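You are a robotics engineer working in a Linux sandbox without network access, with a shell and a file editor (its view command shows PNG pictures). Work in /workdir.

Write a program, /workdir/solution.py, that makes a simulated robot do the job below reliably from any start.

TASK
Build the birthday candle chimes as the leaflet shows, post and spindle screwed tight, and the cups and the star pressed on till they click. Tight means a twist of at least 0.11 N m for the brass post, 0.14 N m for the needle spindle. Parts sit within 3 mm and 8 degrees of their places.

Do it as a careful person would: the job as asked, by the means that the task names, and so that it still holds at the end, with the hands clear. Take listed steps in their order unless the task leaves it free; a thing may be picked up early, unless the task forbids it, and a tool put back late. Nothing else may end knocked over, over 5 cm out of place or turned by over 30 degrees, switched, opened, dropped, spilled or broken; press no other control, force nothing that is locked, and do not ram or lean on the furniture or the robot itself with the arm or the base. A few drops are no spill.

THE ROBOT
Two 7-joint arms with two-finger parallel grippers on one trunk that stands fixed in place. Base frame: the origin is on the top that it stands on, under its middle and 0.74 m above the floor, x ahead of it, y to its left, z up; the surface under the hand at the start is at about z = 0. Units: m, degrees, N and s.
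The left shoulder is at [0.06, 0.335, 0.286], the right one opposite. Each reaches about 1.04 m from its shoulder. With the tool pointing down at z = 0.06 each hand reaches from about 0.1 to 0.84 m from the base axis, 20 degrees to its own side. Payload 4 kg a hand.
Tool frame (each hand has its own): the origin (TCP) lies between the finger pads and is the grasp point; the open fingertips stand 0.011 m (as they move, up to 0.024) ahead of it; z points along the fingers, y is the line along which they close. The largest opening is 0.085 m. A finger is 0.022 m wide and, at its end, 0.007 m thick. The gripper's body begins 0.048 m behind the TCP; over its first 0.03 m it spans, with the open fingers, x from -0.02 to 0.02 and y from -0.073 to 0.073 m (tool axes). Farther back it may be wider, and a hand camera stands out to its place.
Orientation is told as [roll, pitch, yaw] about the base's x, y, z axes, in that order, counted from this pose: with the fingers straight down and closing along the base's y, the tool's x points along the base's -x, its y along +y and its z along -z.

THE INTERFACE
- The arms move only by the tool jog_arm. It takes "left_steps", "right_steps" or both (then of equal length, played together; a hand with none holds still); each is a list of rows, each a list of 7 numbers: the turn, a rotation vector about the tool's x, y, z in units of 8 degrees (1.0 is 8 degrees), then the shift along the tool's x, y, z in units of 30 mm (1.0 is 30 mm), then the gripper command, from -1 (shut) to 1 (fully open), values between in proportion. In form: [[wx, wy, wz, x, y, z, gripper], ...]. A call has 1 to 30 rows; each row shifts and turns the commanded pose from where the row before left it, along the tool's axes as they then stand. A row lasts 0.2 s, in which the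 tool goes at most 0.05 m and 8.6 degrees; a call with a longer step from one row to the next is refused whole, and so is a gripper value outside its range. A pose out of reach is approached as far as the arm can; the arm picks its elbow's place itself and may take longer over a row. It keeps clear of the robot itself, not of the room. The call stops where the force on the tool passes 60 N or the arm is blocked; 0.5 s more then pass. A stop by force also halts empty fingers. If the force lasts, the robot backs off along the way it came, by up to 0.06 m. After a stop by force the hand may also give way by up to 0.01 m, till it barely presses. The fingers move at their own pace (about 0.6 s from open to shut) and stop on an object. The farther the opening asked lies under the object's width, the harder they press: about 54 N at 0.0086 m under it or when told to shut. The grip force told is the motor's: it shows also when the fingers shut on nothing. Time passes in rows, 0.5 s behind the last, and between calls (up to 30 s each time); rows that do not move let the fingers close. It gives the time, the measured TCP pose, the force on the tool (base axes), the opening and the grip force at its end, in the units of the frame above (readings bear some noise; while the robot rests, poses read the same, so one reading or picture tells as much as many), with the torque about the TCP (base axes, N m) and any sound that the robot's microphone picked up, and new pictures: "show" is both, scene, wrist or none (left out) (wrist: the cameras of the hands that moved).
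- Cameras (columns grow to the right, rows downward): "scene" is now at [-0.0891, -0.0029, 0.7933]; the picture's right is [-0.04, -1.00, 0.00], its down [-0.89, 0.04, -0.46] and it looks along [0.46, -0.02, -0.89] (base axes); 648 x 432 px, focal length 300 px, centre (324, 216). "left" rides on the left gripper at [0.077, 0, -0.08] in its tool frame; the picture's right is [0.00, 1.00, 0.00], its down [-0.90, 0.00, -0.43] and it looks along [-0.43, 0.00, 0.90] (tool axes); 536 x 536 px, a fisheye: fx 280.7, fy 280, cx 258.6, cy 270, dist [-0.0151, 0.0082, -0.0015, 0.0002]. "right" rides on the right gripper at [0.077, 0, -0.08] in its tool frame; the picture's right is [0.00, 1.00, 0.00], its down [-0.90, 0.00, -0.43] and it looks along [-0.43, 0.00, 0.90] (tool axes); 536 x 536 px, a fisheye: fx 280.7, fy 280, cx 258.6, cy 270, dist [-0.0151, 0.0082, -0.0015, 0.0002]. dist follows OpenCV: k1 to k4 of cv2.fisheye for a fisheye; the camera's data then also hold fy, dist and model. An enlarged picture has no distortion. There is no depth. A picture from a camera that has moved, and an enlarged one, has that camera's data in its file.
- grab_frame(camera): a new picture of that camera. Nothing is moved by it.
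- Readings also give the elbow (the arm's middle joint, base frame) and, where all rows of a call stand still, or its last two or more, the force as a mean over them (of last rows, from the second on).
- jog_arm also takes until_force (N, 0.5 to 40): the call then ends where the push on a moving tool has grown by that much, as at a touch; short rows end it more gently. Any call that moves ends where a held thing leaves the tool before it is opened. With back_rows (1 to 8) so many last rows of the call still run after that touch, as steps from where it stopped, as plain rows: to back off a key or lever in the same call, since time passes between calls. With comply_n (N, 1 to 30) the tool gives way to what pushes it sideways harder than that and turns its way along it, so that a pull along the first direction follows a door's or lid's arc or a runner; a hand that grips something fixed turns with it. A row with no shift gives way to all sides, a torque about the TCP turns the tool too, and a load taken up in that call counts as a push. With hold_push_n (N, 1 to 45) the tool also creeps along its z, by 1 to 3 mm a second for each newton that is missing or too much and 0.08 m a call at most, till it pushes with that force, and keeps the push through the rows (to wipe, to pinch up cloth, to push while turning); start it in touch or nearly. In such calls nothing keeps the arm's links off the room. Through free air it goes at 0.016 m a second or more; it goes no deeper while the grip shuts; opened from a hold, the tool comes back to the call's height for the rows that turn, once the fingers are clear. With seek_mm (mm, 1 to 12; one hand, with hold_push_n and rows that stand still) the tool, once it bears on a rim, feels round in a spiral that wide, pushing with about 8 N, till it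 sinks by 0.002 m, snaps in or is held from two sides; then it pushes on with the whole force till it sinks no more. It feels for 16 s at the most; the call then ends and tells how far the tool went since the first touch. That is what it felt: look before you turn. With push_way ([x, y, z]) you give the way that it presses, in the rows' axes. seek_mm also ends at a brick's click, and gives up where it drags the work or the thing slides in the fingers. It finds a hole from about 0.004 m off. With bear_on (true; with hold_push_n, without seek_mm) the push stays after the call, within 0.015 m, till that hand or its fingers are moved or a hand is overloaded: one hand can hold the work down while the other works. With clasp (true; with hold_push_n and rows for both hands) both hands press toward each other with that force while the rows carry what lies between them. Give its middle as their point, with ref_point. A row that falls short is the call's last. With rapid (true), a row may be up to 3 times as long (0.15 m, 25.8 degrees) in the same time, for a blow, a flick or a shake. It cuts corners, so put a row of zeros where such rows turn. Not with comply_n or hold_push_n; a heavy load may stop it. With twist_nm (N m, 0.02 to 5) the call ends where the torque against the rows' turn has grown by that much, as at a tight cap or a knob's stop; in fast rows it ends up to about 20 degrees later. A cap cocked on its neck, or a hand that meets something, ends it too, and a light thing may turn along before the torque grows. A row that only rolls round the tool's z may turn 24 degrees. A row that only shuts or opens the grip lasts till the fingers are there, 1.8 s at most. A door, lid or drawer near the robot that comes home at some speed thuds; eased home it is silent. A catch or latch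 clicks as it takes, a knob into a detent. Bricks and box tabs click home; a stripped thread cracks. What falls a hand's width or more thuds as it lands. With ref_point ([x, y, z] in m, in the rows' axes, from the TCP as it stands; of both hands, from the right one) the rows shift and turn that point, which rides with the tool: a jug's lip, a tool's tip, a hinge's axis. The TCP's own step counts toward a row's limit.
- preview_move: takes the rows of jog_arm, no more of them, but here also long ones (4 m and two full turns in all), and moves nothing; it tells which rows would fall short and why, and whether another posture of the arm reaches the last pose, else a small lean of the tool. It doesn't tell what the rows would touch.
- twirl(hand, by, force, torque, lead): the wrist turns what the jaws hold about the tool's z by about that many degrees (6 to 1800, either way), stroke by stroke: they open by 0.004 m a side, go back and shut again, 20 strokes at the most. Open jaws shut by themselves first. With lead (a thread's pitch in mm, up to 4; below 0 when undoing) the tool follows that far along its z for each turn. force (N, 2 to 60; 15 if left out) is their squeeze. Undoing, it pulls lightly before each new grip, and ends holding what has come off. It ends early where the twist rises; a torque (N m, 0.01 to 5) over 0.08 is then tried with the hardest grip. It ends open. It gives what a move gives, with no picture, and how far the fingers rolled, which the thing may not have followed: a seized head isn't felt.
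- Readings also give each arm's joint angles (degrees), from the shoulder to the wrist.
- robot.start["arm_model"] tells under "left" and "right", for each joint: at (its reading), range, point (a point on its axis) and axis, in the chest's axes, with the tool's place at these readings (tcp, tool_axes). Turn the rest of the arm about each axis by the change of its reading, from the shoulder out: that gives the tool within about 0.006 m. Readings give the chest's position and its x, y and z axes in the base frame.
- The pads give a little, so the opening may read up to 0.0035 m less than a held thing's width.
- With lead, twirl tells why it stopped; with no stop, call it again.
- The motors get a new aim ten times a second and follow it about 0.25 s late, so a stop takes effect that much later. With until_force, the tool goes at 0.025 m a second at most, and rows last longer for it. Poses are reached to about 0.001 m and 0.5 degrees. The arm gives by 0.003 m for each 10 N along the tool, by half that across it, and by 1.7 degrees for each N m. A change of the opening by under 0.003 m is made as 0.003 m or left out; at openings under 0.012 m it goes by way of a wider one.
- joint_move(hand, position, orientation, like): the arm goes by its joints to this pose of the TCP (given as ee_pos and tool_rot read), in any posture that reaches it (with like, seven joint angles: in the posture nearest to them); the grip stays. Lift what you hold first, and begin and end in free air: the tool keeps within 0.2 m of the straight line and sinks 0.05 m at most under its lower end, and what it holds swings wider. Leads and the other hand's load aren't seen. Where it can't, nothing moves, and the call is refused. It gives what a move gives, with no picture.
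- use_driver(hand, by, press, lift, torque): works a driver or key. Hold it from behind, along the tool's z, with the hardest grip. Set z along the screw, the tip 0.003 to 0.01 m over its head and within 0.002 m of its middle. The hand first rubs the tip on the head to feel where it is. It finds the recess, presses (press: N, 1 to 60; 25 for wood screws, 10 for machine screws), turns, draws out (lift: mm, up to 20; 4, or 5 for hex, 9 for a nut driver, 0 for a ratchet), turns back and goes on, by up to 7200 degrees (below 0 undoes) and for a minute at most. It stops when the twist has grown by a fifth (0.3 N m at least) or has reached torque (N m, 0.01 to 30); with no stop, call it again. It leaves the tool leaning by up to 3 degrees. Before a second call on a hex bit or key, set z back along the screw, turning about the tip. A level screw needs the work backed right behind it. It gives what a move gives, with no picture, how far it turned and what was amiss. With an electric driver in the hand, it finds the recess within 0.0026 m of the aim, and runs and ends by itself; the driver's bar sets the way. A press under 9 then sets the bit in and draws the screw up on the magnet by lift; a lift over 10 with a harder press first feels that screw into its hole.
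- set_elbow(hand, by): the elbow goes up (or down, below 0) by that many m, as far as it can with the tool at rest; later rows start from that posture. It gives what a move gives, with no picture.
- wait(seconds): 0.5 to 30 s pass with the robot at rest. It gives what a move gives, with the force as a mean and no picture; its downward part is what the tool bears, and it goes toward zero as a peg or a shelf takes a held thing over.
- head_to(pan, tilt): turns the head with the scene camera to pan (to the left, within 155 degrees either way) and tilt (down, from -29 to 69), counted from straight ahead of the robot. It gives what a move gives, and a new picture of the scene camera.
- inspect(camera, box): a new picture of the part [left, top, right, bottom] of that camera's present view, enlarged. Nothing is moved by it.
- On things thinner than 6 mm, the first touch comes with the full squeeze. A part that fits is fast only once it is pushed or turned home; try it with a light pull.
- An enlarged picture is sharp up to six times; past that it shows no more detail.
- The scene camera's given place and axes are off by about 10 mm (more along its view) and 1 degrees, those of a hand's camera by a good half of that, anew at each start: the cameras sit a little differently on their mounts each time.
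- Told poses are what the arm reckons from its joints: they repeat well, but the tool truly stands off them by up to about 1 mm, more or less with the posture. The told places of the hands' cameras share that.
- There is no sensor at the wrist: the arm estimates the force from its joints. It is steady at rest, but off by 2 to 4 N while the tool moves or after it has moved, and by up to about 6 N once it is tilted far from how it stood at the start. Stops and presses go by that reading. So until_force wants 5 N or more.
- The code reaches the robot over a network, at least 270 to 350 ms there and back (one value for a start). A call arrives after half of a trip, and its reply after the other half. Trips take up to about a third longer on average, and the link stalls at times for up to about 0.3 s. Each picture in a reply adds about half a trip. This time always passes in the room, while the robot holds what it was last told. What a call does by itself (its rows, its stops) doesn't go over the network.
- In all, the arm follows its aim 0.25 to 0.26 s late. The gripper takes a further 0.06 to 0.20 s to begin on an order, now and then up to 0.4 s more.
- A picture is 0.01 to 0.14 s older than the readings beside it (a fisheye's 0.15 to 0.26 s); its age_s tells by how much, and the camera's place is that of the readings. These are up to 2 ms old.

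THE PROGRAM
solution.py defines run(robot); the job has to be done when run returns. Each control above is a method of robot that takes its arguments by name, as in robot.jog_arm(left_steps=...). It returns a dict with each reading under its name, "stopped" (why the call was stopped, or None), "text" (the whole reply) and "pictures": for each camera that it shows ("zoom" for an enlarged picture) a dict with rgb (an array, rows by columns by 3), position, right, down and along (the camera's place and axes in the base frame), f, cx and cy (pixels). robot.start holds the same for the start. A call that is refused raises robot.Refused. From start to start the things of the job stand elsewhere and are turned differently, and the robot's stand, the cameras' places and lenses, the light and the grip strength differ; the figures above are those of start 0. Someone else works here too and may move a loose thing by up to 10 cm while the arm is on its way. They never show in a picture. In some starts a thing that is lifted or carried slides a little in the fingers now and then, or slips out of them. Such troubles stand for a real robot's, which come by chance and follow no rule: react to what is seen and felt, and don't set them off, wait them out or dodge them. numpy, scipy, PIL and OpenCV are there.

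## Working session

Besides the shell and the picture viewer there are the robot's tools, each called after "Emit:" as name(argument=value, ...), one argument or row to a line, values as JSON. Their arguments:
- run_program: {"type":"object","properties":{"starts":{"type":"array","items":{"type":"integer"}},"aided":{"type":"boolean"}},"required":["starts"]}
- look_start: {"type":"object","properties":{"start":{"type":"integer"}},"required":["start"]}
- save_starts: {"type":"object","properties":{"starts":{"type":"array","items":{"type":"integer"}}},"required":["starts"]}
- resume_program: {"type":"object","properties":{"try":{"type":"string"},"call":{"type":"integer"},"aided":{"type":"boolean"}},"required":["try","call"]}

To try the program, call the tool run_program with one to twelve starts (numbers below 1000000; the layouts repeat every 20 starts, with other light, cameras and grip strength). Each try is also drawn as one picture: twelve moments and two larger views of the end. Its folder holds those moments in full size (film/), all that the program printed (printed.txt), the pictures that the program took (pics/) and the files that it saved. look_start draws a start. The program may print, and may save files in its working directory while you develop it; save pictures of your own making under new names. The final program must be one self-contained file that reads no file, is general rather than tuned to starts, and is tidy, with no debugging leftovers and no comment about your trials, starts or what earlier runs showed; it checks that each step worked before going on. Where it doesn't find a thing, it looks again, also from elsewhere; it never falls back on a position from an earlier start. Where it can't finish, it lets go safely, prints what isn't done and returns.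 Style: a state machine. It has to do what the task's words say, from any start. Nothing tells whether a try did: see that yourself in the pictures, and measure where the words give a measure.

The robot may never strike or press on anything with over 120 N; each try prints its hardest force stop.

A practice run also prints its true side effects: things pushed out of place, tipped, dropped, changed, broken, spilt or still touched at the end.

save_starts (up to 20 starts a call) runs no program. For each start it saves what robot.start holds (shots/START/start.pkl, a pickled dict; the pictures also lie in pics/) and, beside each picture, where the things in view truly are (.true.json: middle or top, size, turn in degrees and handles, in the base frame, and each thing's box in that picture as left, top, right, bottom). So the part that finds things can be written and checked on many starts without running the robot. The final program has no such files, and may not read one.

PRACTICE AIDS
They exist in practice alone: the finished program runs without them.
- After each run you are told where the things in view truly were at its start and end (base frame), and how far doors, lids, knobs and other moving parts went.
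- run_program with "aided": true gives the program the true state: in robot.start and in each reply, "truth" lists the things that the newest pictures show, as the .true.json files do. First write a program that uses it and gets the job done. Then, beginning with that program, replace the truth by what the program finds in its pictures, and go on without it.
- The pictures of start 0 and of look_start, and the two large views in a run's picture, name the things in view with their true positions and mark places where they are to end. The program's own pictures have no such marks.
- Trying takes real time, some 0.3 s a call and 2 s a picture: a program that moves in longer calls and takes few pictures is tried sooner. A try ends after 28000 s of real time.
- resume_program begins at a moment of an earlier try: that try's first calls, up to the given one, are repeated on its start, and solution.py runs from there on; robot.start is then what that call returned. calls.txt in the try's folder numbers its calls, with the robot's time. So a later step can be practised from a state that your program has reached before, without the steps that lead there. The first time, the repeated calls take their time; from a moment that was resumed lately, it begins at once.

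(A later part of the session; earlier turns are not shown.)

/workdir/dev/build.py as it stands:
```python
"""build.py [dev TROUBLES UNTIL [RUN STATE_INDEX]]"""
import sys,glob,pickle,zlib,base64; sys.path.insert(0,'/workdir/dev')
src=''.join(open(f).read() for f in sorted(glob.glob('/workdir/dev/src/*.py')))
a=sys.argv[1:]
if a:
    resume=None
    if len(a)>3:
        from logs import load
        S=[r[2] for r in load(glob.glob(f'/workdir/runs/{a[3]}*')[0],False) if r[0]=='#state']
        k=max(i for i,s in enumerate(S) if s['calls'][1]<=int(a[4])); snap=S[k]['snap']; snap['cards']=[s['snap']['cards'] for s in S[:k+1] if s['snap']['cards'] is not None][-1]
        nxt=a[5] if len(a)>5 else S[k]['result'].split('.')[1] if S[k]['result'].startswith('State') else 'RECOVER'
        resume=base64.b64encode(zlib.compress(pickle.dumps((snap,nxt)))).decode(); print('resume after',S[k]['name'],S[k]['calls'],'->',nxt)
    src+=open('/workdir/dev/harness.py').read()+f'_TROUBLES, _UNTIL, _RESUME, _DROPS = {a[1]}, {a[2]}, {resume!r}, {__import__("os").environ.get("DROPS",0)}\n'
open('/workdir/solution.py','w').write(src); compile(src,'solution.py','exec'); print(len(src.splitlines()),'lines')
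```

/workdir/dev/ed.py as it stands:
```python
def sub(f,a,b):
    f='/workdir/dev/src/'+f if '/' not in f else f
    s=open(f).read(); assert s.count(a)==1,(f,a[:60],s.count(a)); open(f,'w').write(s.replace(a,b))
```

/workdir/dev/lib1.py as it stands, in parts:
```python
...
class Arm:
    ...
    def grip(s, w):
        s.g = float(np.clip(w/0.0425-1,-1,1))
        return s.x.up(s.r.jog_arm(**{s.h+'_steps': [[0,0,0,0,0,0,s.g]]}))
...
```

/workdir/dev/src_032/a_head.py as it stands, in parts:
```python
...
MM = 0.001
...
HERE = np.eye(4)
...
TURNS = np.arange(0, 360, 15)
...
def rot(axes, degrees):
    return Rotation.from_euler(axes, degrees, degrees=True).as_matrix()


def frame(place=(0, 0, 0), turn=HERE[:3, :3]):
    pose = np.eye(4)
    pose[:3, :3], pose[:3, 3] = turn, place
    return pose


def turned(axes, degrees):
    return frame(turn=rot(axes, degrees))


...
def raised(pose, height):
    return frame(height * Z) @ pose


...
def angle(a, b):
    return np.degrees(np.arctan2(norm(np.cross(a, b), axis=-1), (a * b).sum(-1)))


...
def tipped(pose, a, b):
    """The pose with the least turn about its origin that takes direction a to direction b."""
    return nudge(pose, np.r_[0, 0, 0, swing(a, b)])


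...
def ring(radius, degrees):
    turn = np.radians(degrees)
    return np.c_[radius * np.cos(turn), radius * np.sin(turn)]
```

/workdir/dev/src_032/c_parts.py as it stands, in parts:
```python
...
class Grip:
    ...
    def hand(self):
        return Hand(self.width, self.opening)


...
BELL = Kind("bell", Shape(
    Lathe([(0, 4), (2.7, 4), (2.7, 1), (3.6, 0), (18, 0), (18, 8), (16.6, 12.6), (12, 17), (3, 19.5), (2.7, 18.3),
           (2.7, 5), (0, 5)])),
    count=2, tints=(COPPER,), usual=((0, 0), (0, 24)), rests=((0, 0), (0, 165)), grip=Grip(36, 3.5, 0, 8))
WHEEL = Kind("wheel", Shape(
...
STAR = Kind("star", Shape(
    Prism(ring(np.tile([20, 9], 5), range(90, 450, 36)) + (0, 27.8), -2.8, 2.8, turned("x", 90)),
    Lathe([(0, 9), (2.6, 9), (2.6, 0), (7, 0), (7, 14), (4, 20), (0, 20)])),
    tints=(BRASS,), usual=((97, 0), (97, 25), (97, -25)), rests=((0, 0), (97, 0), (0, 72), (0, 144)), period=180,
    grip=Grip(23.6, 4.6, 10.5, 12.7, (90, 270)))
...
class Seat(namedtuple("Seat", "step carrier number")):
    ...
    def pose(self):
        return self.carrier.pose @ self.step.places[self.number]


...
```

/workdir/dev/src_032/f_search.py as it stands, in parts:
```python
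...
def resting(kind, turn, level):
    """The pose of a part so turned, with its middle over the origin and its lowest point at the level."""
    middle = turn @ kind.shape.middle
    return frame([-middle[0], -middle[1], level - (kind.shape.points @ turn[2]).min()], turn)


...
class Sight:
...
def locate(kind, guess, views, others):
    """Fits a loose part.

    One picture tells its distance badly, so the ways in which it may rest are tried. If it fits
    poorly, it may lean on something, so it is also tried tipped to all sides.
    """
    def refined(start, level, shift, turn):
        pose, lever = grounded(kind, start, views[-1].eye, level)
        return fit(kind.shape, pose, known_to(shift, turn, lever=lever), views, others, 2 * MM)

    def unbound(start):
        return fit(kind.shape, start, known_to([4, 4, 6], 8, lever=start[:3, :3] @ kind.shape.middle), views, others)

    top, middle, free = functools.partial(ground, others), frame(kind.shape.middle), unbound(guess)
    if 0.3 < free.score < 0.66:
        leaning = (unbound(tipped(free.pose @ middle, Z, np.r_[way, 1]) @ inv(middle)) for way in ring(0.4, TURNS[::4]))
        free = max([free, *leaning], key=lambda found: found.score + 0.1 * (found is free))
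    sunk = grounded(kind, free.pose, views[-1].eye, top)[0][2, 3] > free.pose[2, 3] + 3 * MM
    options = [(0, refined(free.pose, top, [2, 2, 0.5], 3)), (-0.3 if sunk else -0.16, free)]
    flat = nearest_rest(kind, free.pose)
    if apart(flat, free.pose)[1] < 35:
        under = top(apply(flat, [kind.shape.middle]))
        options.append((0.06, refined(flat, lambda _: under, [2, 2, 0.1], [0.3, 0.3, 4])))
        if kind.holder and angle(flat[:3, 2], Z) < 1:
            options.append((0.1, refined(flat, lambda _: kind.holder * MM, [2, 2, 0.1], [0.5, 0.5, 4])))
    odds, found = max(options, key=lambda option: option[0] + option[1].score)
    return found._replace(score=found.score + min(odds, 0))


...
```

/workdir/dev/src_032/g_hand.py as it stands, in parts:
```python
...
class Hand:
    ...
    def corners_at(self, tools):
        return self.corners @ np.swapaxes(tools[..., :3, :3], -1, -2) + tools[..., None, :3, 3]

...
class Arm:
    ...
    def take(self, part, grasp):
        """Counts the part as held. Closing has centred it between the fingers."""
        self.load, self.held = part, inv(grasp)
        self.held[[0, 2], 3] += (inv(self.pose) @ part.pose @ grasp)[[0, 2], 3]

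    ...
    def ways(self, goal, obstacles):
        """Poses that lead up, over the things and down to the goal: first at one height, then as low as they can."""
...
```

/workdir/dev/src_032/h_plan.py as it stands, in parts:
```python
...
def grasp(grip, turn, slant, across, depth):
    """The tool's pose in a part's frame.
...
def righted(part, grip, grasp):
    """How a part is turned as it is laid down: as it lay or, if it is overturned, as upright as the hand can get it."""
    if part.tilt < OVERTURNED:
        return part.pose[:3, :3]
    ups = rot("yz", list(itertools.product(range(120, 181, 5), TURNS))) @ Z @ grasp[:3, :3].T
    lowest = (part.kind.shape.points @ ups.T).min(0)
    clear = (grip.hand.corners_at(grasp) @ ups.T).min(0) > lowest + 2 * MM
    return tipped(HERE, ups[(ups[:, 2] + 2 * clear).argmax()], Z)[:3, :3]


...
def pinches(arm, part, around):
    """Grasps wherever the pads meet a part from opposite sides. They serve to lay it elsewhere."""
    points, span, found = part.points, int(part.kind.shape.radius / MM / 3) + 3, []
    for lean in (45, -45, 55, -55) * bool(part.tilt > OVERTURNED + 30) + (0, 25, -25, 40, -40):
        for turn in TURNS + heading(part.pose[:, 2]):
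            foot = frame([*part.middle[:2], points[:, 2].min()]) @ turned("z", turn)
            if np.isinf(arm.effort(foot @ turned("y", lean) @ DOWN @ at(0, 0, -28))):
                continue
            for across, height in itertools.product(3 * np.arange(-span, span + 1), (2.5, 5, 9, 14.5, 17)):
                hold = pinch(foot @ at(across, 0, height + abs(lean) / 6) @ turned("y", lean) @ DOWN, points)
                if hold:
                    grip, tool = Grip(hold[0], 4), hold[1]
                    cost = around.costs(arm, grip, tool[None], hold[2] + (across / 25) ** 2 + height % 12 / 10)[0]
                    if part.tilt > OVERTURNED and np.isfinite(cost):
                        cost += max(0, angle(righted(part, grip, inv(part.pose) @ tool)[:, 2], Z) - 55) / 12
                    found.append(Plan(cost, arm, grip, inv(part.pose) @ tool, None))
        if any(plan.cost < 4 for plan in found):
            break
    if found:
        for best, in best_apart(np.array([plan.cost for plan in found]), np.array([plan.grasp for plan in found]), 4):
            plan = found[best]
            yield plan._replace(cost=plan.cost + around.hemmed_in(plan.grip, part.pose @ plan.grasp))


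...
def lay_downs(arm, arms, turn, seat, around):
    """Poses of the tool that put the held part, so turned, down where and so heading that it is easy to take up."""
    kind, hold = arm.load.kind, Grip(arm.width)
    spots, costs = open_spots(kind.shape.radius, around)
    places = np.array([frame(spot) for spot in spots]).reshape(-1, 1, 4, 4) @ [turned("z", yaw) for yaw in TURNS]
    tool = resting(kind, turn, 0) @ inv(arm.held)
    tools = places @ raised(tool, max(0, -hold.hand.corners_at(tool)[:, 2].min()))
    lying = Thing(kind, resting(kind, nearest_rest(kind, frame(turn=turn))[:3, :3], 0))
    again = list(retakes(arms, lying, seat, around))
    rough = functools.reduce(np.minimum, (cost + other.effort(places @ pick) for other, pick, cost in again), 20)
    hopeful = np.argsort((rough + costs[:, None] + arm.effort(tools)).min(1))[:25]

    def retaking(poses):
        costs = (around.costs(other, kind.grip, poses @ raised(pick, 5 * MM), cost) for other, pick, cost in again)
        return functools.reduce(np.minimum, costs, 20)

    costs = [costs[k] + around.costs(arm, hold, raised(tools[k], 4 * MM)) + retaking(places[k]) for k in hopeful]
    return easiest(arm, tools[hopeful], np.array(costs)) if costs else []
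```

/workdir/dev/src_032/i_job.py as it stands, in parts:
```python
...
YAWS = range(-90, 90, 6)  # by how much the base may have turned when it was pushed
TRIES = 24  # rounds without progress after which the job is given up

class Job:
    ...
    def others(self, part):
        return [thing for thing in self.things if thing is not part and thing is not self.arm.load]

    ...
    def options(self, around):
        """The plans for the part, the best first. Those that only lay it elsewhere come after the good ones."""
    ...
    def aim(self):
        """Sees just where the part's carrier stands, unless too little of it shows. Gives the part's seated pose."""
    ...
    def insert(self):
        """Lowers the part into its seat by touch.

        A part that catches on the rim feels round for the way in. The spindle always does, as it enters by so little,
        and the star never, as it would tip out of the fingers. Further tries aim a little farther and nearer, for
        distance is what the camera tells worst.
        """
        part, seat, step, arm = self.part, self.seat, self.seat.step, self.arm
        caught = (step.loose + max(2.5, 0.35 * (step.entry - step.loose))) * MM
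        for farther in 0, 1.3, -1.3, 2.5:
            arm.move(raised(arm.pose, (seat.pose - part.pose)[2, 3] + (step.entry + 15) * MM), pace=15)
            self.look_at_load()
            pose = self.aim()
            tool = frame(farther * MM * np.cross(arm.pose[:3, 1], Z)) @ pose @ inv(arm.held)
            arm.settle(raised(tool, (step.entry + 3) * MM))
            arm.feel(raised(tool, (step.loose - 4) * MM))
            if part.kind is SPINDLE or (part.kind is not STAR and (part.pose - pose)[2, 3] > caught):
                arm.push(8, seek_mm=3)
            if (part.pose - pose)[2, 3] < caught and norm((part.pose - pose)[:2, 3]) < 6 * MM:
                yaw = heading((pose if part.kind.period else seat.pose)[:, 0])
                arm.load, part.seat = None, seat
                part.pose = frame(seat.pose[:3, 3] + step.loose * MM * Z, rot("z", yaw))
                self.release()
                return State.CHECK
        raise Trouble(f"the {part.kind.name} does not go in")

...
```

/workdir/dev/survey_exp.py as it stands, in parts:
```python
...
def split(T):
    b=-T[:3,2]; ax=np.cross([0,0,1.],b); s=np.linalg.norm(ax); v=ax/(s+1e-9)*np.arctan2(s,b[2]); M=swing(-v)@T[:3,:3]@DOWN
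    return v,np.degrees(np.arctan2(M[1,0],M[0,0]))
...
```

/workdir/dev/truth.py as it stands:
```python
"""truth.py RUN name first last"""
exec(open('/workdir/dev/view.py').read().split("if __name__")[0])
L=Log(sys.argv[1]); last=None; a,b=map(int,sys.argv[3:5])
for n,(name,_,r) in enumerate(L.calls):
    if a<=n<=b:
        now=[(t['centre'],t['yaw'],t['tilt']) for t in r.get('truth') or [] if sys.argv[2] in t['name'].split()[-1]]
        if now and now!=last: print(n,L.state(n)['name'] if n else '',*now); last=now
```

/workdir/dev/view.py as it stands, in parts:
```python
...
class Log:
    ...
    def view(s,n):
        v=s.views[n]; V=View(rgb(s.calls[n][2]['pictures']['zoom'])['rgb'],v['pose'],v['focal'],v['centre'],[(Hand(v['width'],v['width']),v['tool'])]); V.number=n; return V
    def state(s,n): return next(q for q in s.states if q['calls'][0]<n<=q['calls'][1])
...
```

```bash
cd /workdir; grep -n "" runs/032_start210/trace.txt | sed -n '/ 6[0-9][0-9] /,$p' | cut -c1-170 | awk 'NR<=150' | grep -v "^.*: *$" | tail -135
```

```text
83:  698 #399 r check    candle   cpu 0.1 can0.87 -> CHOOSE
84:  698 #400 l choose   candle   cpu 0.1  -> FIND
85:  706 #402 l find     candle   cpu 0.7 can0.55 can0.62 can0.69 can0.86 can0.54 can0.63 can0.70 -> PLAN
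86:  712 #407 l plan     candle   cpu 3.5 cost 0.1 -> APPROACH
87:  712 #409 l approach candle   cpu 0.5 can0.80 can0.37 can0.36 can0.72 can0.89 -> PICK
88:  722 #413 l pick     candle   cpu 0.0  -> CARRY
89:  730 #416 l carry    candle   cpu 1.0 bas0.64 bas0.64 bas0.64 bas0.64 bas0.36 -> INSERT
90:  734 #419 l insert   candle   cpu 0.5 can0.84 can0.85 can0.85 cup0.84 -> CHECK
91:  748 #427 l check    candle   cpu 0.1 can0.89 -> CHOOSE
92:  748 #428 l choose   candle   cpu 0.0  -> FIND
93:  748 #428 l find     candle   cpu 0.6 can0.44 can0.45 can0.10 can0.83 can0.44 can0.44 can0.69 -> PLAN
94:  754 #433 l plan     candle   cpu 2.2 cost 0.3 -> APPROACH
95:  754 #435 l approach candle   cpu 0.4 can0.82 can0.57 can0.57 can0.77 can0.86 -> PICK
96:  762 #439 l pick     candle   cpu 0.0  -> CARRY
97:  770 #442 l carry    candle   cpu 1.4 bas0.67 bas0.67 bas0.67 bas0.67 bas0.67 -> INSERT
98:  775 #445 l insert   candle   cpu 0.3 can0.84 can0.85 can0.85 cup0.84 -> CHECK
99:  788 #452 l check    candle   cpu 0.1 can0.88 -> CHOOSE
100:  788 #453 r choose   bracket  cpu 0.1  -> FIND
101:  799 #457 r find     bracket  cpu 2.0 bra0.53 bra0.51 bra0.70 bra0.73 bra0.52 bra0.52 bra0.69 -> PLAN
102:  806 #462 l plan     bracket  cpu 1.0 cost 2.7 -> APPROACH
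103:  816 #467 l approach bracket  cpu 1.6 bra0.56 bra0.52 bra0.44 bra0.41 bra0.36 bra0.56 bra0.71 -> PICK
104:  829 #474 l pick     bracket  cpu 0.0  -> CARRY
105:  838 #477 l carry    bracket  cpu 1.0 bas0.63 bas0.63 bas0.63 bas0.63 bas0.34 -> INSERT
106:  842 #480 l insert   bracket  cpu 0.5 bra0.72 bra0.73 bra0.73 pos0.84 -> CHECK
107:  855 #488 l check    bracket  cpu 0.1 bra0.71 -> CHOOSE
108:  855 #489 r choose   spindle  cpu 0.1  -> FIND
109:  866 #493 r find     spindle  cpu 1.9 spi0.62 spi0.59 spi0.61 spi0.58 spi0.43 spi0.60 spi0.55 -> PLAN
110:  870 #498 r plan     spindle  cpu 2.1 cost 1.0* -> APPROACH
111:  870 #499 r approach spindle  cpu 1.0 spi0.36 spi0.52 spi0.51 spi0.39 spi0.52 spi0.49 spi0.66 -> PICK
112:  883 #503 r pick     spindle  cpu 0.0  -> SET_DOWN
113:  892 #506 r set_down spindle  cpu 1.0  -> REVIEW
114:  909 #512 r review   spindle  cpu 6.4 bas0.35 bas0.34 bas0.32 bas0.32 bas0.33 bas0.34 bas0.58 -> CHOOSE
115:  914 #515 l choose   spindle  cpu 0.1  -> FIND
116:  926 #517 l find     spindle  cpu 1.6 spi0.60 spi0.60 spi0.47 spi0.60 spi0.60 spi0.59 spi0.59 -> PLAN
117:  933 #522 r plan     spindle  cpu 0.8 cost 4.0 -> APPROACH
118:  942 #526 r approach spindle  cpu 1.0 spi0.47 spi0.33 spi0.48 spi0.49 spi0.46 spi0.46 spi0.49 -> PICK
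119:  954 #531 r pick     spindle  cpu 0.0  -> CARRY
120:  962 #534 r carry    spindle  cpu 1.8 bas0.30 bas0.55 bas0.55 bas0.55 bas0.29 -> INSERT
121:  968 #537 r insert   spindle  cpu 0.3 spi0.78 spi0.78 spi0.78 pos0.77 -> CHECK
122:  998 #546 r check    spindle  cpu 0.1 spi0.72 -> CHOOSE
123:  998 #547 r choose   spindle  cpu 0.0  -> SCREW
124:  998 #547 r screw    spindle  cpu 0.7 spi0.70 -> TIGHTEN
125: 1116 #593 r tighten  spindle  cpu 1.0 spi0.74 -> REVIEW
126: 1155 #616 r review   spindle  cpu 7.3 bas0.33 bas0.30 bas0.31 bas0.31 bas0.31 bas0.31 bas0.55 -> CHOOSE
127: 1158 #619 r choose   bell     cpu 0.0  -> FIND
128: 1158 #619 r find     bell     cpu 0.9 bel0.66 bel0.85 bel0.85 bel0.76 bel0.85 bel0.85 bel0.77 -> PLAN
129: 1169 #624 r plan     bell     cpu 0.7 cost 2.1 -> APPROACH
130: 1169 #626 r approach bell     cpu 0.5 bel0.68 bel0.68 bel0.56 bel0.70 -> PICK
131: 1177 #630 r pick     bell     cpu 0.0  -> CARRY
132: 1185 #633 r carry    bell     cpu 0.1  -> TROUBLE the bell has left the fingers
133: 1187 #635 r recover  bell     cpu 0.0  -> REVIEW
134: 1190 #637 r review   bell     cpu 7.3 bas0.33 bas0.32 bas0.31 bas0.31 bas0.30 bas0.32 bas0.56 -> CHOOSE
135: 1194 #640 r choose   bell     cpu 0.0  -> FIND
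136: 1194 #640 r find     bell     cpu 1.4 bel0.33 bel0.79 bel0.77 bel0.78 bel0.80 bel0.80 bel0.59 -> PLAN
137: 1206 #646 r plan     bell     cpu 4.3 cost 3.4* -> APPROACH
138: 1206 #647 r approach bell     cpu 0.7 bel0.78 bel0.78 bel0.33 bel0.80 -> PICK
139: 1223 #652 r pick     bell     cpu 0.0  -> SET_DOWN
140: 1231 #655 r set_down bell     cpu 1.1  -> REVIEW
141: 1249 #661 r review   bell     cpu 9.8 bas0.32 bas0.30 bas0.30 bas0.31 bas0.30 bas0.31 bas0.54 -> CHOOSE
142: 1254 #664 r choose   bell     cpu 0.0  -> FIND
143: 1254 #664 r find     bell     cpu 1.3 bel0.31 bel0.88 bel0.88 bel0.88 bel0.83 bel0.83 bel0.69 -> PLAN
144: 1267 #670 r plan     bell     cpu 4.7 cost 3.3* -> APPROACH
145: 1267 #671 r approach bell     cpu 1.2 bel0.51 bel0.59 bel0.59 bel0.59 bel0.39 bel0.14 bel0.79 -> PICK
146: 1280 #675 r pick     bell     cpu 0.0  -> SET_DOWN
147: 1289 #678 r set_down bell     cpu 1.2  -> REVIEW
148: 1306 #684 r review   bell     cpu 8.6 bas0.34 bas0.31 bas0.31 bas0.31 bas0.30 bas0.34 bas0.57 -> CHOOSE
149: 1313 #687 l choose   bell     cpu 0.1  -> FIND
150: 1328 #689 l find     bell     cpu 1.5 bel0.31 bel0.88 bel0.89 bel0.89 bel0.87 bel0.87 bel0.76 -> PLAN
151: 1333 #695 l plan     bell     cpu 4.7 cost 3.8* -> APPROACH
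152: 1333 #696 l approach bell     cpu 1.6 bel0.64 bel0.63 bel0.54 bel0.53 bel0.64 bel0.42 bel0.82 -> PICK
153: 1347 #700 l pick     bell     cpu 0.0  -> TROUBLE the bell has left the fingers
154: 1355 #703 l recover  bell     cpu 0.1  -> REVIEW
155: 1359 #705 l review   bell     cpu 8.6 bas0.31 bas0.30 bas0.29 bas0.30 bas0.30 bas0.30 bas0.56 -> CHOOSE
156: 1363 #708 l choose   bell     cpu 0.0  -> FIND
157: 1363 #708 l find     bell     cpu 1.3 bel0.30 bel0.81 bel0.81 bel0.80 bel0.79 bel0.78 bel0.53 -> PLAN
158: 1375 #714 l plan     bell     cpu 4.6 cost 3.4* -> APPROACH
159: 1375 #715 l approach bell     cpu 0.6 bel0.73 bel0.73 bel0.36 bel0.82 -> PLAN
160: 1388 #719 l plan     bell     cpu 4.8 cost 3.3* -> APPROACH
161: 1388 #720 l approach bell     cpu 0.9 bel0.70 bel0.70 bel0.31 bel0.81 -> PICK
162: 1398 #724 l pick     bell     cpu 0.0  -> SET_DOWN
163: 1406 #727 l set_down bell     cpu 1.1  -> REVIEW
164: 1422 #733 l review   bell     cpu 9.1 bas0.33 bas0.30 bas0.30 bas0.30 bas0.29 bas0.30 bas0.57 -> CHOOSE
165: 1427 #736 r choose   bell     cpu 0.1  -> FIND
166: 1443 #738 r find     bell     cpu 2.1 bel0.30 bel0.87 bel0.89 bel0.88 bel0.84 bel0.84 bel0.73 -> PLAN
167: 1447 #744 r plan     bell     cpu15.6 cost 4.6* -> APPROACH
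168: 1447 #745 r approach bell     cpu 0.7 bel0.74 bel0.73 bel0.44 bel0.77 -> PICK
169: 1471 #749 r pick     bell     cpu 0.0  -> SET_DOWN
170: 1479 #752 r set_down bell     cpu 0.5  -> REVIEW
171: 1496 #758 r review   bell     cpu 8.3 bas0.32 bas0.32 bas0.31 bas0.31 bas0.31 bas0.33 bas0.57 -> CHOOSE
172: 1501 #761 l choose   bell     cpu 0.1  -> FIND
173: 1516 #763 l find     bell     cpu 1.3 bel0.31 bel0.84 bel0.85 bel0.85 bel0.85 bel0.85 bel0.66 -> PLAN
174: 1522 #769 l plan     bell     cpu 5.5 cost 3.9* -> APPROACH
175: 1522 #770 l approach bell     cpu 1.5 bel0.51 bel0.49 bel0.62 bel0.65 bel0.65 bel0.36 bel0.78 -> PLAN
176: 1538 #774 l plan     bell     cpu 3.7 cost 3.5* -> APPROACH
177: 1538 #775 l approach bell     cpu 2.4 bel0.39 bel0.30 bel0.37 bel0.61 bel0.60 bel0.28 bel0.80 -> PICK
178: 1547 #779 l pick     bell     cpu 0.0  -> SET_DOWN
179: 1558 #782 l set_down bell     cpu 1.1  -> REVIEW
180: 1572 #787 l review   bell     cpu 8.5 bas0.33 bas0.30 bas0.29 bas0.29 bas0.31 bas0.31 bas0.57 -> CHOOSE
181: 1585 #792 r choose   bell     cpu 0.1  -> FIND
182: 1602 #795 r find     bell     cpu 2.0 bel0.37 bel0.88 bel0.86 bel0.89 bel0.85 bel0.85 bel0.80 -> PLAN
183: 1606 #801 r plan     bell     cpu 2.4 cost 1.8 -> APPROACH
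184: 1606 #803 r approach bell     cpu 1.6 bel0.53 bel0.56 bel0.54 bel0.55 bel0.21 bel0.20 bel0.48 -> PICK
185: 1616 #806 r pick     bell     cpu 0.0  -> CARRY
186: 1625 #809 r carry    bell     cpu 1.5 bas0.63 bas0.64 bas0.64 bas0.64 bas0.64 -> INSERT
187: 1629 #812 r insert   bell     cpu 0.8 bel0.42 bel0.52 bra0.55 bel0.45 bel0.53 bel0.51 bra0.67 -> CHECK
188: 1671 #828 r check    bell     cpu 6.6 bas0.32 bas0.54 bas0.54 bas0.54 bas0.32 bel0.25 bel0.20 -> TROUBLE the bell does not sit in its place
189: 1689 #841 r recover  bell     cpu 0.0  -> REVIEW
190: 1695 #843 r review   bell     cpu 9.3 bas0.30 bas0.29 bas0.28 bas0.29 bas0.27 bas0.28 bas0.53 -> CHOOSE
191: 1698 #846 r choose   bell     cpu 0.0  -> FIND
192: 1698 #846 r find     bell     cpu 0.9 bel0.86 bel0.85 bel0.85 bel0.78 bel0.86 bel0.86 bel0.79 -> PLAN
193: 1712 #851 r plan     bell     cpu 0.7 cost 1.8 -> APPROACH
194: 1712 #853 r approach bell     cpu 0.5 bel0.78 bel0.75 bel0.62 bel0.77 -> PICK
195: 1721 #857 r pick     bell     cpu 0.0  -> CARRY
196: 1729 #860 r carry    bell     cpu 1.8 bas0.34 bas0.60 bas0.60 bas0.60 bas0.60 -> INSERT
197: 1733 #863 r insert   bell     cpu 1.6 bel0.72 bel0.73 bra0.22 bel0.70 bel0.71 bel0.71 bra0.43 -> TROUBLE the bell does not go in
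198: 1796 #891 r recover  bell     cpu 0.0  -> SET_DOWN
199: 1800 #893 r set_down bell     cpu 1.0  -> REVIEW
200: 1810 #898 r review   bell     cpu 8.1 bas0.32 bas0.32 bas0.32 bas0.32 bas0.32 bas0.33 bas0.58 -> CHOOSE
201: 1814 #901 r choose   bell     cpu 0.0  -> FIND
202: 1814 #901 r find     bell     cpu 1.3 bel0.36 bel0.89 bel0.90 bel0.89 bel0.80 bel0.44 bel0.35 -> PLAN
203: 1826 #907 r plan     bell     cpu 2.5 cost 0.1 -> APPROACH
204: 1826 #909 r approach bell     cpu 0.6 bel0.75 bel0.28 bel0.17 bel0.74 -> PICK
205: 1837 #913 r pick     bell     cpu 0.0  -> CARRY
206: 1845 #916 r carry    bell     cpu 1.8 bas0.60 bas0.60 bas0.60 bas0.60 bas0.31 -> INSERT
207: 1849 #919 r insert   bell     cpu 0.0  -> TROUBLE the right hand did not get there: it fell short
208: 1854 #921 r recover  bell     cpu 0.0  -> SET_DOWN
209: 1857 #923 r set_down bell     cpu 0.9  -> REVIEW
210: 1867 #928 r review   bell     cpu 6.2 bas0.32 bas0.31 bas0.31 bas0.31 bas0.32 bas0.32 bas0.57 -> CHOOSE
211: 1872 #931 r choose   bell     cpu 0.0  -> FIND
212: 1872 #931 r find     bell     cpu 1.4 bel0.39 bel0.87 bel0.88 bel0.86 bel0.81 bel0.42 bel0.36 -> PLAN
213: 1882 #937 r plan     bell     cpu 5.2 cost 0.1 -> APPROACH
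214: 1882 #939 r approach bell     cpu 0.6 bel0.71 bel0.21 bel0.17 bel0.63 -> PICK
215: 1895 #943 r pick     bell     cpu 0.0  -> CARRY
216: 1903 #946 r carry    bell     cpu 1.9 bas0.61 bas0.61 bas0.61 bas0.61 bas0.61 -> INSERT
217: 1907 #949 r insert   bell     cpu 1.8 bel0.57 bel0.59 bra0.50 bel0.57 bel0.61 bel0.61 bra0.54 -> TROUBLE the bell does not go in
```

```bash
cd /workdir; export OMP_NUM_THREADS=1; python3 dev/truth.py 032_start210 bell 600 1400 | cut -c1-150 | awk '{k=$0; sub(/^[0-9]+ [a-z_]+ /,"",k); if(k!=p)print; p=k}' | head -90
```

```text
600 tighten ([0.37, -0.207, 0.01], -170.0, 0) ([0.428, -0.374, 0.01], 180.0, 0)
633 pick ([0.37, -0.207, 0.04], -172.0, 0) ([0.428, -0.374, 0.01], 180.0, 0)
635 carry ([0.431, -0.24, 0.011], 90.0, 168) ([0.428, -0.374, 0.01], 180.0, 0)
654 pick ([0.432, -0.238, 0.01], 138.0, 180) ([0.428, -0.374, 0.01], 180.0, 0)
655 pick ([0.432, -0.238, 0.04], 138.0, 180) ([0.428, -0.374, 0.01], 180.0, 0)
657 set_down ([0.401, -0.086, 0.159], 47.0, 79) ([0.428, -0.374, 0.01], 180.0, 0)
658 set_down ([0.391, -0.063, 0.039], 52.0, 76) ([0.428, -0.374, 0.01], 180.0, 0)
659 set_down ([0.391, -0.063, 0.02], 52.0, 76) ([0.428, -0.374, 0.01], 180.0, 0)
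660 set_down ([0.399, -0.094, 0.011], -82.0, 169) ([0.428, -0.374, 0.01], 180.0, 0)
661 set_down ([0.4, -0.092, 0.01], -83.0, 180) ([0.428, -0.374, 0.01], 180.0, 0)
677 pick ([0.401, -0.092, 0.01], -83.0, 180) ([0.428, -0.374, 0.01], 180.0, 0)
678 pick ([0.401, -0.092, 0.04], -83.0, 180) ([0.428, -0.374, 0.01], 180.0, 0)
679 set_down ([0.401, -0.092, 0.039], -83.0, 180) ([0.428, -0.374, 0.01], 180.0, 0)
680 set_down ([0.401, 0.204, 0.159], -50.0, 76) ([0.428, -0.374, 0.01], 180.0, 0)
681 set_down ([0.39, 0.237, 0.039], -88.0, 72) ([0.428, -0.374, 0.01], 180.0, 0)
682 set_down ([0.389, 0.238, 0.02], -87.0, 73) ([0.428, -0.374, 0.01], 180.0, 0)
683 set_down ([0.382, 0.271, 0.011], 136.0, 170) ([0.428, -0.374, 0.01], 180.0, 0)
684 set_down ([0.382, 0.27, 0.01], 136.0, 180) ([0.428, -0.374, 0.01], 180.0, 0)
726 pick ([0.382, 0.269, 0.01], 138.0, 180) ([0.428, -0.374, 0.01], 180.0, 0)
727 pick ([0.381, 0.27, 0.04], 138.0, 180) ([0.428, -0.374, 0.01], 180.0, 0)
729 set_down ([0.45, -0.453, 0.042], -145.0, 74) ([0.428, -0.374, 0.01], 180.0, 0)
730 set_down ([0.452, -0.454, 0.02], -144.0, 74) ([0.428, -0.374, 0.01], 180.0, 0)
731 set_down ([0.46, -0.485, 0.01], 153.0, 178) ([0.428, -0.374, 0.01], 180.0, 0)
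751 pick ([0.46, -0.485, 0.01], 153.0, 180) ([0.428, -0.374, 0.01], 180.0, 0)
752 pick ([0.461, -0.485, 0.04], 153.0, 180) ([0.428, -0.374, 0.01], 180.0, 0)
754 set_down ([0.453, 0.177, 0.078], 84.0, 97) ([0.428, -0.374, 0.01], 180.0, 0)
755 set_down ([0.453, 0.178, 0.038], 84.0, 97) ([0.428, -0.374, 0.01], 180.0, 0)
756 set_down ([0.45, 0.177, 0.018], 84.0, 96) ([0.428, -0.374, 0.01], 180.0, 0)
757 set_down ([0.476, 0.174, 0.01], 47.0, 179) ([0.428, -0.374, 0.01], 180.0, 0)
758 set_down ([0.476, 0.174, 0.01], 46.0, 180) ([0.428, -0.374, 0.01], 180.0, 0)
781 pick ([0.476, 0.173, 0.01], 46.0, 180) ([0.428, -0.374, 0.01], 180.0, 0)
782 pick ([0.475, 0.173, 0.041], 46.0, 180) ([0.428, -0.374, 0.01], 180.0, 0)
783 set_down ([0.475, 0.173, 0.04], 46.0, 180) ([0.428, -0.374, 0.01], 180.0, 0)
784 set_down ([0.331, -0.364, 0.05], 174.0, 75) ([0.428, -0.374, 0.01], 180.0, 0)
785 set_down ([0.331, -0.363, 0.032], 174.0, 75) ([0.428, -0.374, 0.01], 180.0, 0)
786 set_down ([0.312, -0.399, 0.022], 96.0, 180) ([0.428, -0.374, 0.01], 180.0, 0)
809 pick ([0.312, -0.399, 0.052], 97.0, 180) ([0.428, -0.374, 0.01], 180.0, 0)
810 carry ([0.313, -0.399, 0.052], 97.0, 180) ([0.428, -0.374, 0.01], 180.0, 0)
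811 carry ([0.241, -0.055, 0.212], 136.0, 168) ([0.428, -0.374, 0.01], 180.0, 0)
812 carry ([0.241, -0.055, 0.212], 135.0, 168) ([0.428, -0.374, 0.01], 180.0, 0)
813 insert ([0.241, -0.055, 0.151], 136.0, 168) ([0.428, -0.374, 0.01], 180.0, 0)
815 insert ([0.242, -0.055, 0.151], 136.0, 168) ([0.428, -0.374, 0.01], 180.0, 0)
816 insert ([0.243, -0.056, 0.14], 137.0, 174) ([0.428, -0.374, 0.01], 180.0, 0)
817 insert ([0.243, -0.056, 0.141], 137.0, 174) ([0.428, -0.374, 0.01], 180.0, 0)
818 insert ([0.243, -0.056, 0.138], 137.0, 174) ([0.428, -0.374, 0.01], 180.0, 0)
819 insert ([0.243, -0.056, 0.124], 138.0, 180) ([0.428, -0.374, 0.01], 180.0, 0)
820 insert ([0.242, -0.055, 0.153], 138.0, 180) ([0.428, -0.374, 0.01], 180.0, 0)
821 insert ([0.242, -0.056, 0.154], 138.0, 180) ([0.428, -0.374, 0.01], 180.0, 0)
823 insert ([0.243, -0.056, 0.142], 138.0, 177) ([0.428, -0.374, 0.01], 180.0, 0)
824 insert ([0.243, -0.056, 0.124], 138.0, 177) ([0.428, -0.374, 0.01], 180.0, 0)
825 insert ([0.243, -0.056, 0.124], 138.0, 180) ([0.428, -0.374, 0.01], 180.0, 0)
859 pick ([0.243, -0.056, 0.124], 138.0, 180) ([0.428, -0.374, 0.01], -180.0, 0)
860 pick ([0.243, -0.056, 0.124], 138.0, 180) ([0.428, -0.374, 0.04], -180.0, 0)
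862 carry ([0.243, -0.056, 0.124], 138.0, 180) ([0.243, -0.055, 0.227], -111.0, 2)
863 carry ([0.243, -0.056, 0.124], 138.0, 180) ([0.244, -0.055, 0.227], -111.0, 2)
864 insert ([0.243, -0.056, 0.124], 138.0, 180) ([0.243, -0.055, 0.165], -111.0, 2)
867 insert ([0.243, -0.056, 0.124], 138.0, 180) ([0.244, -0.055, 0.153], -110.0, 1)
868 insert ([0.243, -0.056, 0.124], 138.0, 180) ([0.244, -0.055, 0.153], -111.0, 2)
869 insert ([0.243, -0.055, 0.124], 138.0, 179) ([0.243, -0.055, 0.144], -111.0, 1)
870 insert ([0.241, -0.056, 0.124], 139.0, 180) ([0.241, -0.056, 0.144], -109.0, 0)
871 insert ([0.241, -0.056, 0.124], 139.0, 180) ([0.241, -0.056, 0.169], -109.0, 0)
873 insert ([0.241, -0.056, 0.124], 139.0, 180) ([0.241, -0.057, 0.169], -109.0, 0)
874 insert ([0.241, -0.056, 0.124], 139.0, 180) ([0.243, -0.056, 0.152], -109.0, 1)
875 insert ([0.241, -0.056, 0.124], 139.0, 180) ([0.242, -0.058, 0.152], -109.0, 1)
876 insert ([0.241, -0.056, 0.124], 139.0, 180) ([0.242, -0.057, 0.149], -109.0, 1)
877 insert ([0.237, -0.055, 0.124], 139.0, 180) ([0.238, -0.055, 0.145], -109.0, 1)
878 insert ([0.237, -0.055, 0.124], 139.0, 180) ([0.237, -0.055, 0.164], -109.0, 1)
881 insert ([0.237, -0.055, 0.124], 139.0, 180) ([0.244, -0.055, 0.152], -109.0, 1)
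883 insert ([0.237, -0.055, 0.124], 139.0, 180) ([0.244, -0.055, 0.15], -109.0, 2)
884 insert ([0.238, -0.055, 0.124], 139.0, 178) ([0.239, -0.055, 0.145], -109.0, 3)
885 insert ([0.237, -0.055, 0.144], 139.0, 178) ([0.238, -0.055, 0.165], -109.0, 3)
888 insert ([0.238, -0.056, 0.133], 139.0, 177) ([0.238, -0.057, 0.154], -109.0, 3)
889 insert ([0.238, -0.056, 0.132], 139.0, 177) ([0.237, -0.058, 0.153], -109.0, 2)
890 insert ([0.238, -0.056, 0.124], 136.0, 180) ([0.236, -0.058, 0.15], -109.0, 2)
891 insert ([0.237, -0.055, 0.124], 136.0, 180) ([0.238, -0.056, 0.145], -109.0, 2)
893 recover ([0.237, -0.055, 0.155], 136.0, 179) ([0.237, -0.056, 0.175], -109.0, 2)
894 set_down ([0.237, -0.055, 0.154], 136.0, 180) ([0.237, -0.056, 0.175], -109.0, 2)
895 set_down ([0.39, -0.002, 0.014], 113.0, 178) ([0.39, -0.003, 0.034], -132.0, 3)
896 set_down ([0.39, -0.002, 0.01], 113.0, 178) ([0.391, -0.003, 0.031], -132.0, 3)
897 set_down ([0.39, -0.002, 0.01], 114.0, 180) ([0.39, -0.002, 0.03], -132.0, 0)
915 pick ([0.391, -0.002, 0.01], 114.0, 180) ([0.391, -0.003, 0.03], -131.0, 0)
916 pick ([0.39, -0.001, 0.04], 114.0, 180) ([0.39, -0.002, 0.06], -131.0, 0)
917 carry ([0.39, -0.002, 0.04], 114.0, 180) ([0.39, -0.002, 0.06], -131.0, 0)
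918 carry ([0.238, -0.054, 0.206], 130.0, 177) ([0.238, -0.055, 0.226], -115.0, 3)
920 insert ([0.239, -0.052, 0.15], 131.0, 173) ([0.239, -0.05, 0.17], -114.0, 7)
921 insert ([0.237, -0.056, 0.14], 132.0, 178) ([0.238, -0.057, 0.16], -110.0, 2)
923 recover ([0.237, -0.056, 0.171], 132.0, 178) ([0.237, -0.057, 0.191], -110.0, 2)
925 set_down ([0.39, -0.003, 0.014], 116.0, 179) ([0.39, -0.003, 0.034], -126.0, 1)
926 set_down ([0.39, -0.003, 0.01], 116.0, 179) ([0.39, -0.003, 0.03], -126.0, 1)
927 set_down ([0.39, -0.003, 0.01], 116.0, 180) ([0.39, -0.003, 0.03], -126.0, 0)
```

```bash
cd /workdir; export OMP_NUM_THREADS=1; cat dev/ed.py; cat > /tmp/e1.py <<'EOF'
exec(open('/workdir/dev/ed.py').read())
sub('c_parts','rests=((0, 0), (0, 165)), grip','rests=((0, 0), (0, 180)), grip')
sub('f_search','''    poorly, it may lean on something, so it is also tried tipped to all sides.
''','''    poorly, it may lean on something or lie upside down, so it is also tried in these ways.
''')
sub('f_search','''        leaning = (unbound(tipped(free.pose @ middle, Z, np.r_[way, 1]) @ inv(middle)) for way in ring(0.4, TURNS[::4]))
        free = max([free, *leaning], key=lambda found: found.score + 0.1 * (found is free))
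''','''        centred = free.pose @ middle
        starts = [centred @ turned("x", 180), *(tipped(centred, Z, np.r_[way, 1]) for way in ring(0.4, TURNS[::4]))]
        free = max([free, *(unbound(start @ inv(middle)) for start in starts)],
                   key=lambda found: found.score + 0.1 * (found is free))
''')
sub('i_job','''TRIES = 24''','''AIMS = (0, 0), (1.3, 0), (-1.3, 0), (0, 2), (0, -2), (2.5, 0), (-2.5, 0)  # mm beyond and beside a seat, try by try
TRIES = 24''')
sub('i_job','''        A part that catches on the rim feels round for the way in. The spindle always does, as it enters by so little,
        and the star never, as it would tip out of the fingers. Further tries aim a little farther and nearer, for
        distance is what the camera tells worst.
''','''        A part that catches on the rim feels round for the way in. The spindle always does, as it enters by so little.
        The star never does, as it would tip out of the fingers, nor does a bell, as its pin would turn the post back.
        Further tries aim a little off, first in distance, which is what the camera tells worst.
''')
sub('i_job','for farther in 0, 1.3, -1.3, 2.5:','for beyond, beside in AIMS:')
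sub('i_job','''            pose = self.aim()
            tool = frame(farther * MM * np.cross(arm.pose[:3, 1], Z)) @ pose @ inv(arm.held)
''','''            pose, side = self.aim(), arm.pose[:3, 1]
            tool = frame((beyond * np.cross(side, Z) + beside * side) * MM) @ pose @ inv(arm.held)
''')
sub('i_job','(part.kind is not STAR and (part','(part.kind not in (STAR, BELL) and (part')
EOF
python3 /tmp/e1.py; python3 dev/build.py; cat dev/locates.py; cat dev/pinches.py
```

```text
def sub(f,a,b):
    f='/workdir/dev/src/'+f if '/' not in f else f
    s=open(f).read(); assert s.count(a)==1,(f,a[:60],s.count(a)); open(f,'w').write(s.replace(a,b))
1989 lines
"""locates.py OUT RUN...: find's and approach's locate on the logged views, against the truth"""
exec(open('/workdir/dev/view.py').read().split("if __name__")[0])
cases=[]
for d in sorted(sum((glob.glob(f'/workdir/runs/{a}_*') for a in sys.argv[2:]),[])):
    run=os.path.basename(d); L=Log(run)
    for k,s in enumerate(L.states):
        if s['name']!='approach' or not s['fits'] or L.states[k-2]['name']!='find': continue
        name,_,old,oldsc,_=s['fits'][-1]; ns=s['fits'][0][4]; n=ns[-1]; kind=KINDS[name]
        job=L.job(n); part=job.part; others=job.others(part); V=[L.view(m) for m in ns]
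        tr=[t for t in L.calls[n][2].get('truth') or [] if name in t['name'].split()[-1]]
        if not tr: continue
        t=min(tr,key=lambda t:norm(np.array(t['centre'])-part.middle))
        guess=next(f[1] for f in L.states[k-2]['fits'] if f[4]==[ns[0]])
        first=locate(kind,guess,V[:1],others); part.pose=first.pose
        rough=locate(kind,part.pose,V,others).pose
        f=fit(kind.shape,rough,known_to([1,1,0.3],1,lever=part.middle-rough[:3,3]),V[-1:],others,2*MM)
        e=lambda p:(apply(p,kind.shape.middle)-t['centre'])*1e3; tl=lambda p:angle(p[:3,2],Z)
        if max(apart(old@frame(kind.shape.middle),f.pose@frame(kind.shape.middle))[0],abs(tl(old)-tl(f.pose))/2)>1:
            print(run,n,name,'true tilt',t['tilt'],'old',np.round(e(old),1),'%.0f %.2f'%(tl(old),oldsc),'new',np.round(e(f.pose),1),'%.0f %.2f'%(tl(f.pose),f.score),flush=True)
        cases.append(1)
print(len(cases),'cases')
exec(open('/workdir/dev/view.py').read().split("if __name__")[0])
for d in sorted(sum((glob.glob(f'/workdir/runs/{a}_*') for a in sys.argv[1:]),[])):
    run=os.path.basename(d); L=Log(run)
    for k,s in enumerate(L.states):
        if s['name']=='pick':
            sn=L.states[k-1]['snap']; ch=sn['chosen']; name,pose=sn['things'][sn['part']][:2]
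            if ch[3] is None and ch[1][3]==0 and ch[1][0]>0 or run[:3]=='022' and ch[3] is None and name=='star':
                h=('left','right')[sn['arm']]; calls=L.calls[s['calls'][0]+1:s['calls'][1]+1]
                i=next(i for i,(_,a,r) in enumerate(calls) if len(a.get(h+'_steps',[]))==1 and not any(a[h+'_steps'][0][:6])); r=calls[i][2]
                tool=frame(r[h+'_ee_pos'],rot('xyz',r[h+'_tool_rot']))@DOWN; w=r[h+'_width']*1e3
                p=apply(inv(tool),apply(pose,KINDS[name].shape.points))/MM; p[:,2]-=fingertip(w); x,y,z=p.T; met=(abs(x)<11)&(z<0)
                c=[p[met&(abs(y-e)<0.8)] for e in (y[met].min(),y[met].max())]
                tr=lambda r:[(t['centre'],t['yaw'],t['tilt']) for t in r.get('truth') or [] if name in t['name'] and norm(np.array(t['centre'])[:2]-pose[:2,3])<0.05]
                n0=s['calls'][0]; 
                print(run,n0,name,'w%.1f->%.1f/%.0f'%(np.ptp(y[met]),w,r[h+'_finger_force']),'lean %.0f'%angle(tool[:3,2],-Z),' '.join('x[%.0f %.0f] z[%.1f %.1f]'%(q[:,0].min(),q[:,0].max(),q[:,2].min(),q[:,2].max()) for q in c),'yc %.1f'%((y[met].min()+y[met].max())/2),s['result'][6:20],L.states[k+1]['result'][6:20],[t[1:] for t in tr(L.calls[n0][2])+tr(r)])Traceback (most recent call last):
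  File "/tmp/e1.py", line 2, in <module>
    sub('c_parts','rests=((0, 0), (0, 165)), grip','rests=((0, 0), (0, 180)), grip')
    ~~~^^^^^^^^^^^^^^^^^^^^^^^^^^^^^^^^^^^^^^^^^^^^^^^^^^^^^^^^^^^^^^^^^^^^^^^^^^^^^
  File "<string>", line 3, in sub
FileNotFoundError: [Errno 2] No such file or directory: '/workdir/dev/src/c_parts'
```

```bash
cd /workdir; export OMP_NUM_THREADS=1; sed -i "s#f='/workdir/dev/src/'+f if '/' not in f else f#f='/workdir/dev/src/'+f.removesuffix('.py')+'.py' if '/' not in f else f#" dev/ed.py; python3 /tmp/e1.py && cat > /tmp/e2.py <<'EOF'
exec(open('/workdir/dev/ed.py').read())
sub('h_plan','''as upright as the hand can get it."""
    if part.tilt''','''as upright as the hand can get it.

    If that is not upright enough with the part on the table, the hand leans farther and lets go just above it.
    """
    if part.tilt''')
sub('h_plan','''    ups = rot("yz", list(itertools.product(range(120, 181, 5), TURNS))) @ Z @ grasp[:3, :3].T
    lowest = (part.kind.shape.points @ ups.T).min(0)
    clear = (grip.hand.corners_at(grasp) @ ups.T).min(0) > lowest + 2 * MM
    return tipped(HERE, ups[(ups[:, 2] + 2 * clear).argmax()], Z)[:3, :3]
''','''    ups = rot("yz", list(itertools.product(range(104, 181, 4), TURNS))) @ Z @ grasp[:3, :3].T
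    falls = (part.kind.shape.points @ ups.T).min(0) + 2 * MM - (grip.hand.corners_at(grasp) @ ups.T).min(0)
    costs = angle(ups, Z) / 10 + (angle(ups, Z) - 52).clip(0) + 0.6 * falls.clip(0) / MM
    return tipped(HERE, ups[costs.argmin()], Z)[:3, :3]
''')
sub('h_plan','(45, -45, 55, -55)','(50, -50, 45, -45)')
sub('h_plan','''raised(tool, max(0, -hold.hand.corners_at(tool)[:, 2].min()))''','''raised(tool, max(0, 2 * MM - hold.hand.corners_at(tool)[:, 2].min()))''')
EOF
python3 /tmp/e2.py; python3 dev/build.py; cat > /tmp/t1.py <<'EOF'
exec(open('/workdir/dev/view.py').read().split("if __name__")[0])
import time
L=Log('032_start210')
for n in 648,672,697,721,746,776:
    job=L.job(n); part=job.part; print(n,L.state(n)['name'],'tilt %.0f'%part.tilt,np.round(part.middle,3))
    around=job.around(part); t=time.time()
    for k,plan in enumerate(job.options(around)):
        tool=part.pose@plan.grasp; lay=righted(part,plan.grip,plan.grasp)
        low=resting(part.kind,lay,0)@plan.grasp
        s='  %s cost %.1f lean %.0f w %.0f lay tilt %.0f lean %.0f drop %.0f'%(plan.arm.side,plan.cost,angle(tool[:3,2],-Z),plan.grip.width,angle(lay[:,2],Z),angle(low[:3,2],-Z),2-plan.grip.hand.corners_at(low)[:,2].min()/MM)
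        if k==0:
            arm=plan.arm; arm.pose=tool; arm.width=plan.grip.width; arm.take(part,plan.grasp); job.arm=arm
            g=lay_downs(arm,job.arms,lay,job.seat,job.around()); s+=' goals %d %s'%(len(g),[np.round(x[:3,3],2).tolist() for x in g]); arm.load=None
        print(s,'%.0fs'%(time.time()-t))
        if k==2: break
job=L.job(805); part=job.part; V=[L.view(m) for m in L.state(805)['fits'][0][4]]
f=locate(part.kind,part.pose,V,job.others(part)); print('flip test',angle(f.pose[:3,2],Z),f.score)
EOF
python3 /tmp/t1.py
```

```text
1995 lines
648 approach tilt 180 [ 0.433 -0.238  0.01 ]
  right cost 3.7 lean 50 w 36 lay tilt 62 lean 68 drop 9 goals 3 [[0.37, -0.04, 0.03], [0.45, -0.48, 0.03], [0.44, -0.54, 0.03]] 4s
  left cost 3.9 lean 50 w 36 lay tilt 62 lean 68 drop 9 4s
  left cost 4.2 lean 50 w 36 lay tilt 78 lean 52 drop 7 4s
672 approach tilt 177 [ 0.4   -0.093  0.01 ]
  right cost 3.1 lean 50 w 36 lay tilt 59 lean 68 drop 6 goals 3 [[0.39, -0.07, 0.03], [0.43, 0.19, 0.03], [0.45, -0.51, 0.03]] 4s
  right cost 3.4 lean 50 w 36 lay tilt 65 lean 68 drop 6 4s
  left cost 3.4 lean 50 w 36 lay tilt 65 lean 68 drop 6 4s
697 approach tilt 177 [0.381 0.269 0.01 ]
  left cost 3.8 lean 50 w 36 lay tilt 65 lean 68 drop 6 goals 3 [[0.34, -0.34, 0.04], [0.44, -0.43, 0.03], [0.31, -0.32, 0.04]] 3s
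  right cost 3.8 lean 50 w 36 lay tilt 65 lean 68 drop 6 3s
  left cost 5.2 lean 50 w 36 lay tilt 65 lean 68 drop 12 3s
721 approach tilt 180 [0.382 0.268 0.011]
  left cost 3.5 lean 50 w 36 lay tilt 62 lean 68 drop 4 goals 3 [[0.34, -0.34, 0.04], [0.45, -0.46, 0.03], [0.31, -0.35, 0.04]] 3s
  right cost 3.8 lean 50 w 36 lay tilt 78 lean 52 drop 4 3s
  left cost 5.4 lean 50 w 36 lay tilt 78 lean 52 drop 4 3s
746 approach tilt 177 [ 0.461 -0.484  0.01 ]
  right cost 3.3 lean 25 w 36 lay tilt 81 lean 76 drop 17 goals 4 [[0.38, -0.04, 0.04], [0.43, 0.2, 0.04], [0.45, -0.5, 0.04], [0.43, 0.19, 0.04]] 9s
  right cost 3.7 lean 25 w 36 lay tilt 82 lean 76 drop 23 9s
  right cost 4.2 lean 25 w 36 lay tilt 76 lean 76 drop 19 9s
776 approach tilt 180 [0.474 0.174 0.011]
  left cost 3.6 lean 50 w 36 lay tilt 62 lean 68 drop 6 goals 1 [[0.34, -0.34, 0.04]] 3s
  left cost 3.7 lean 50 w 36 lay tilt 62 lean 68 drop 6 3s
  left cost 3.8 lean 50 w 36 lay tilt 62 lean 68 drop 6 3s
flip test 179.40320006229376 0.7426558981014267
```

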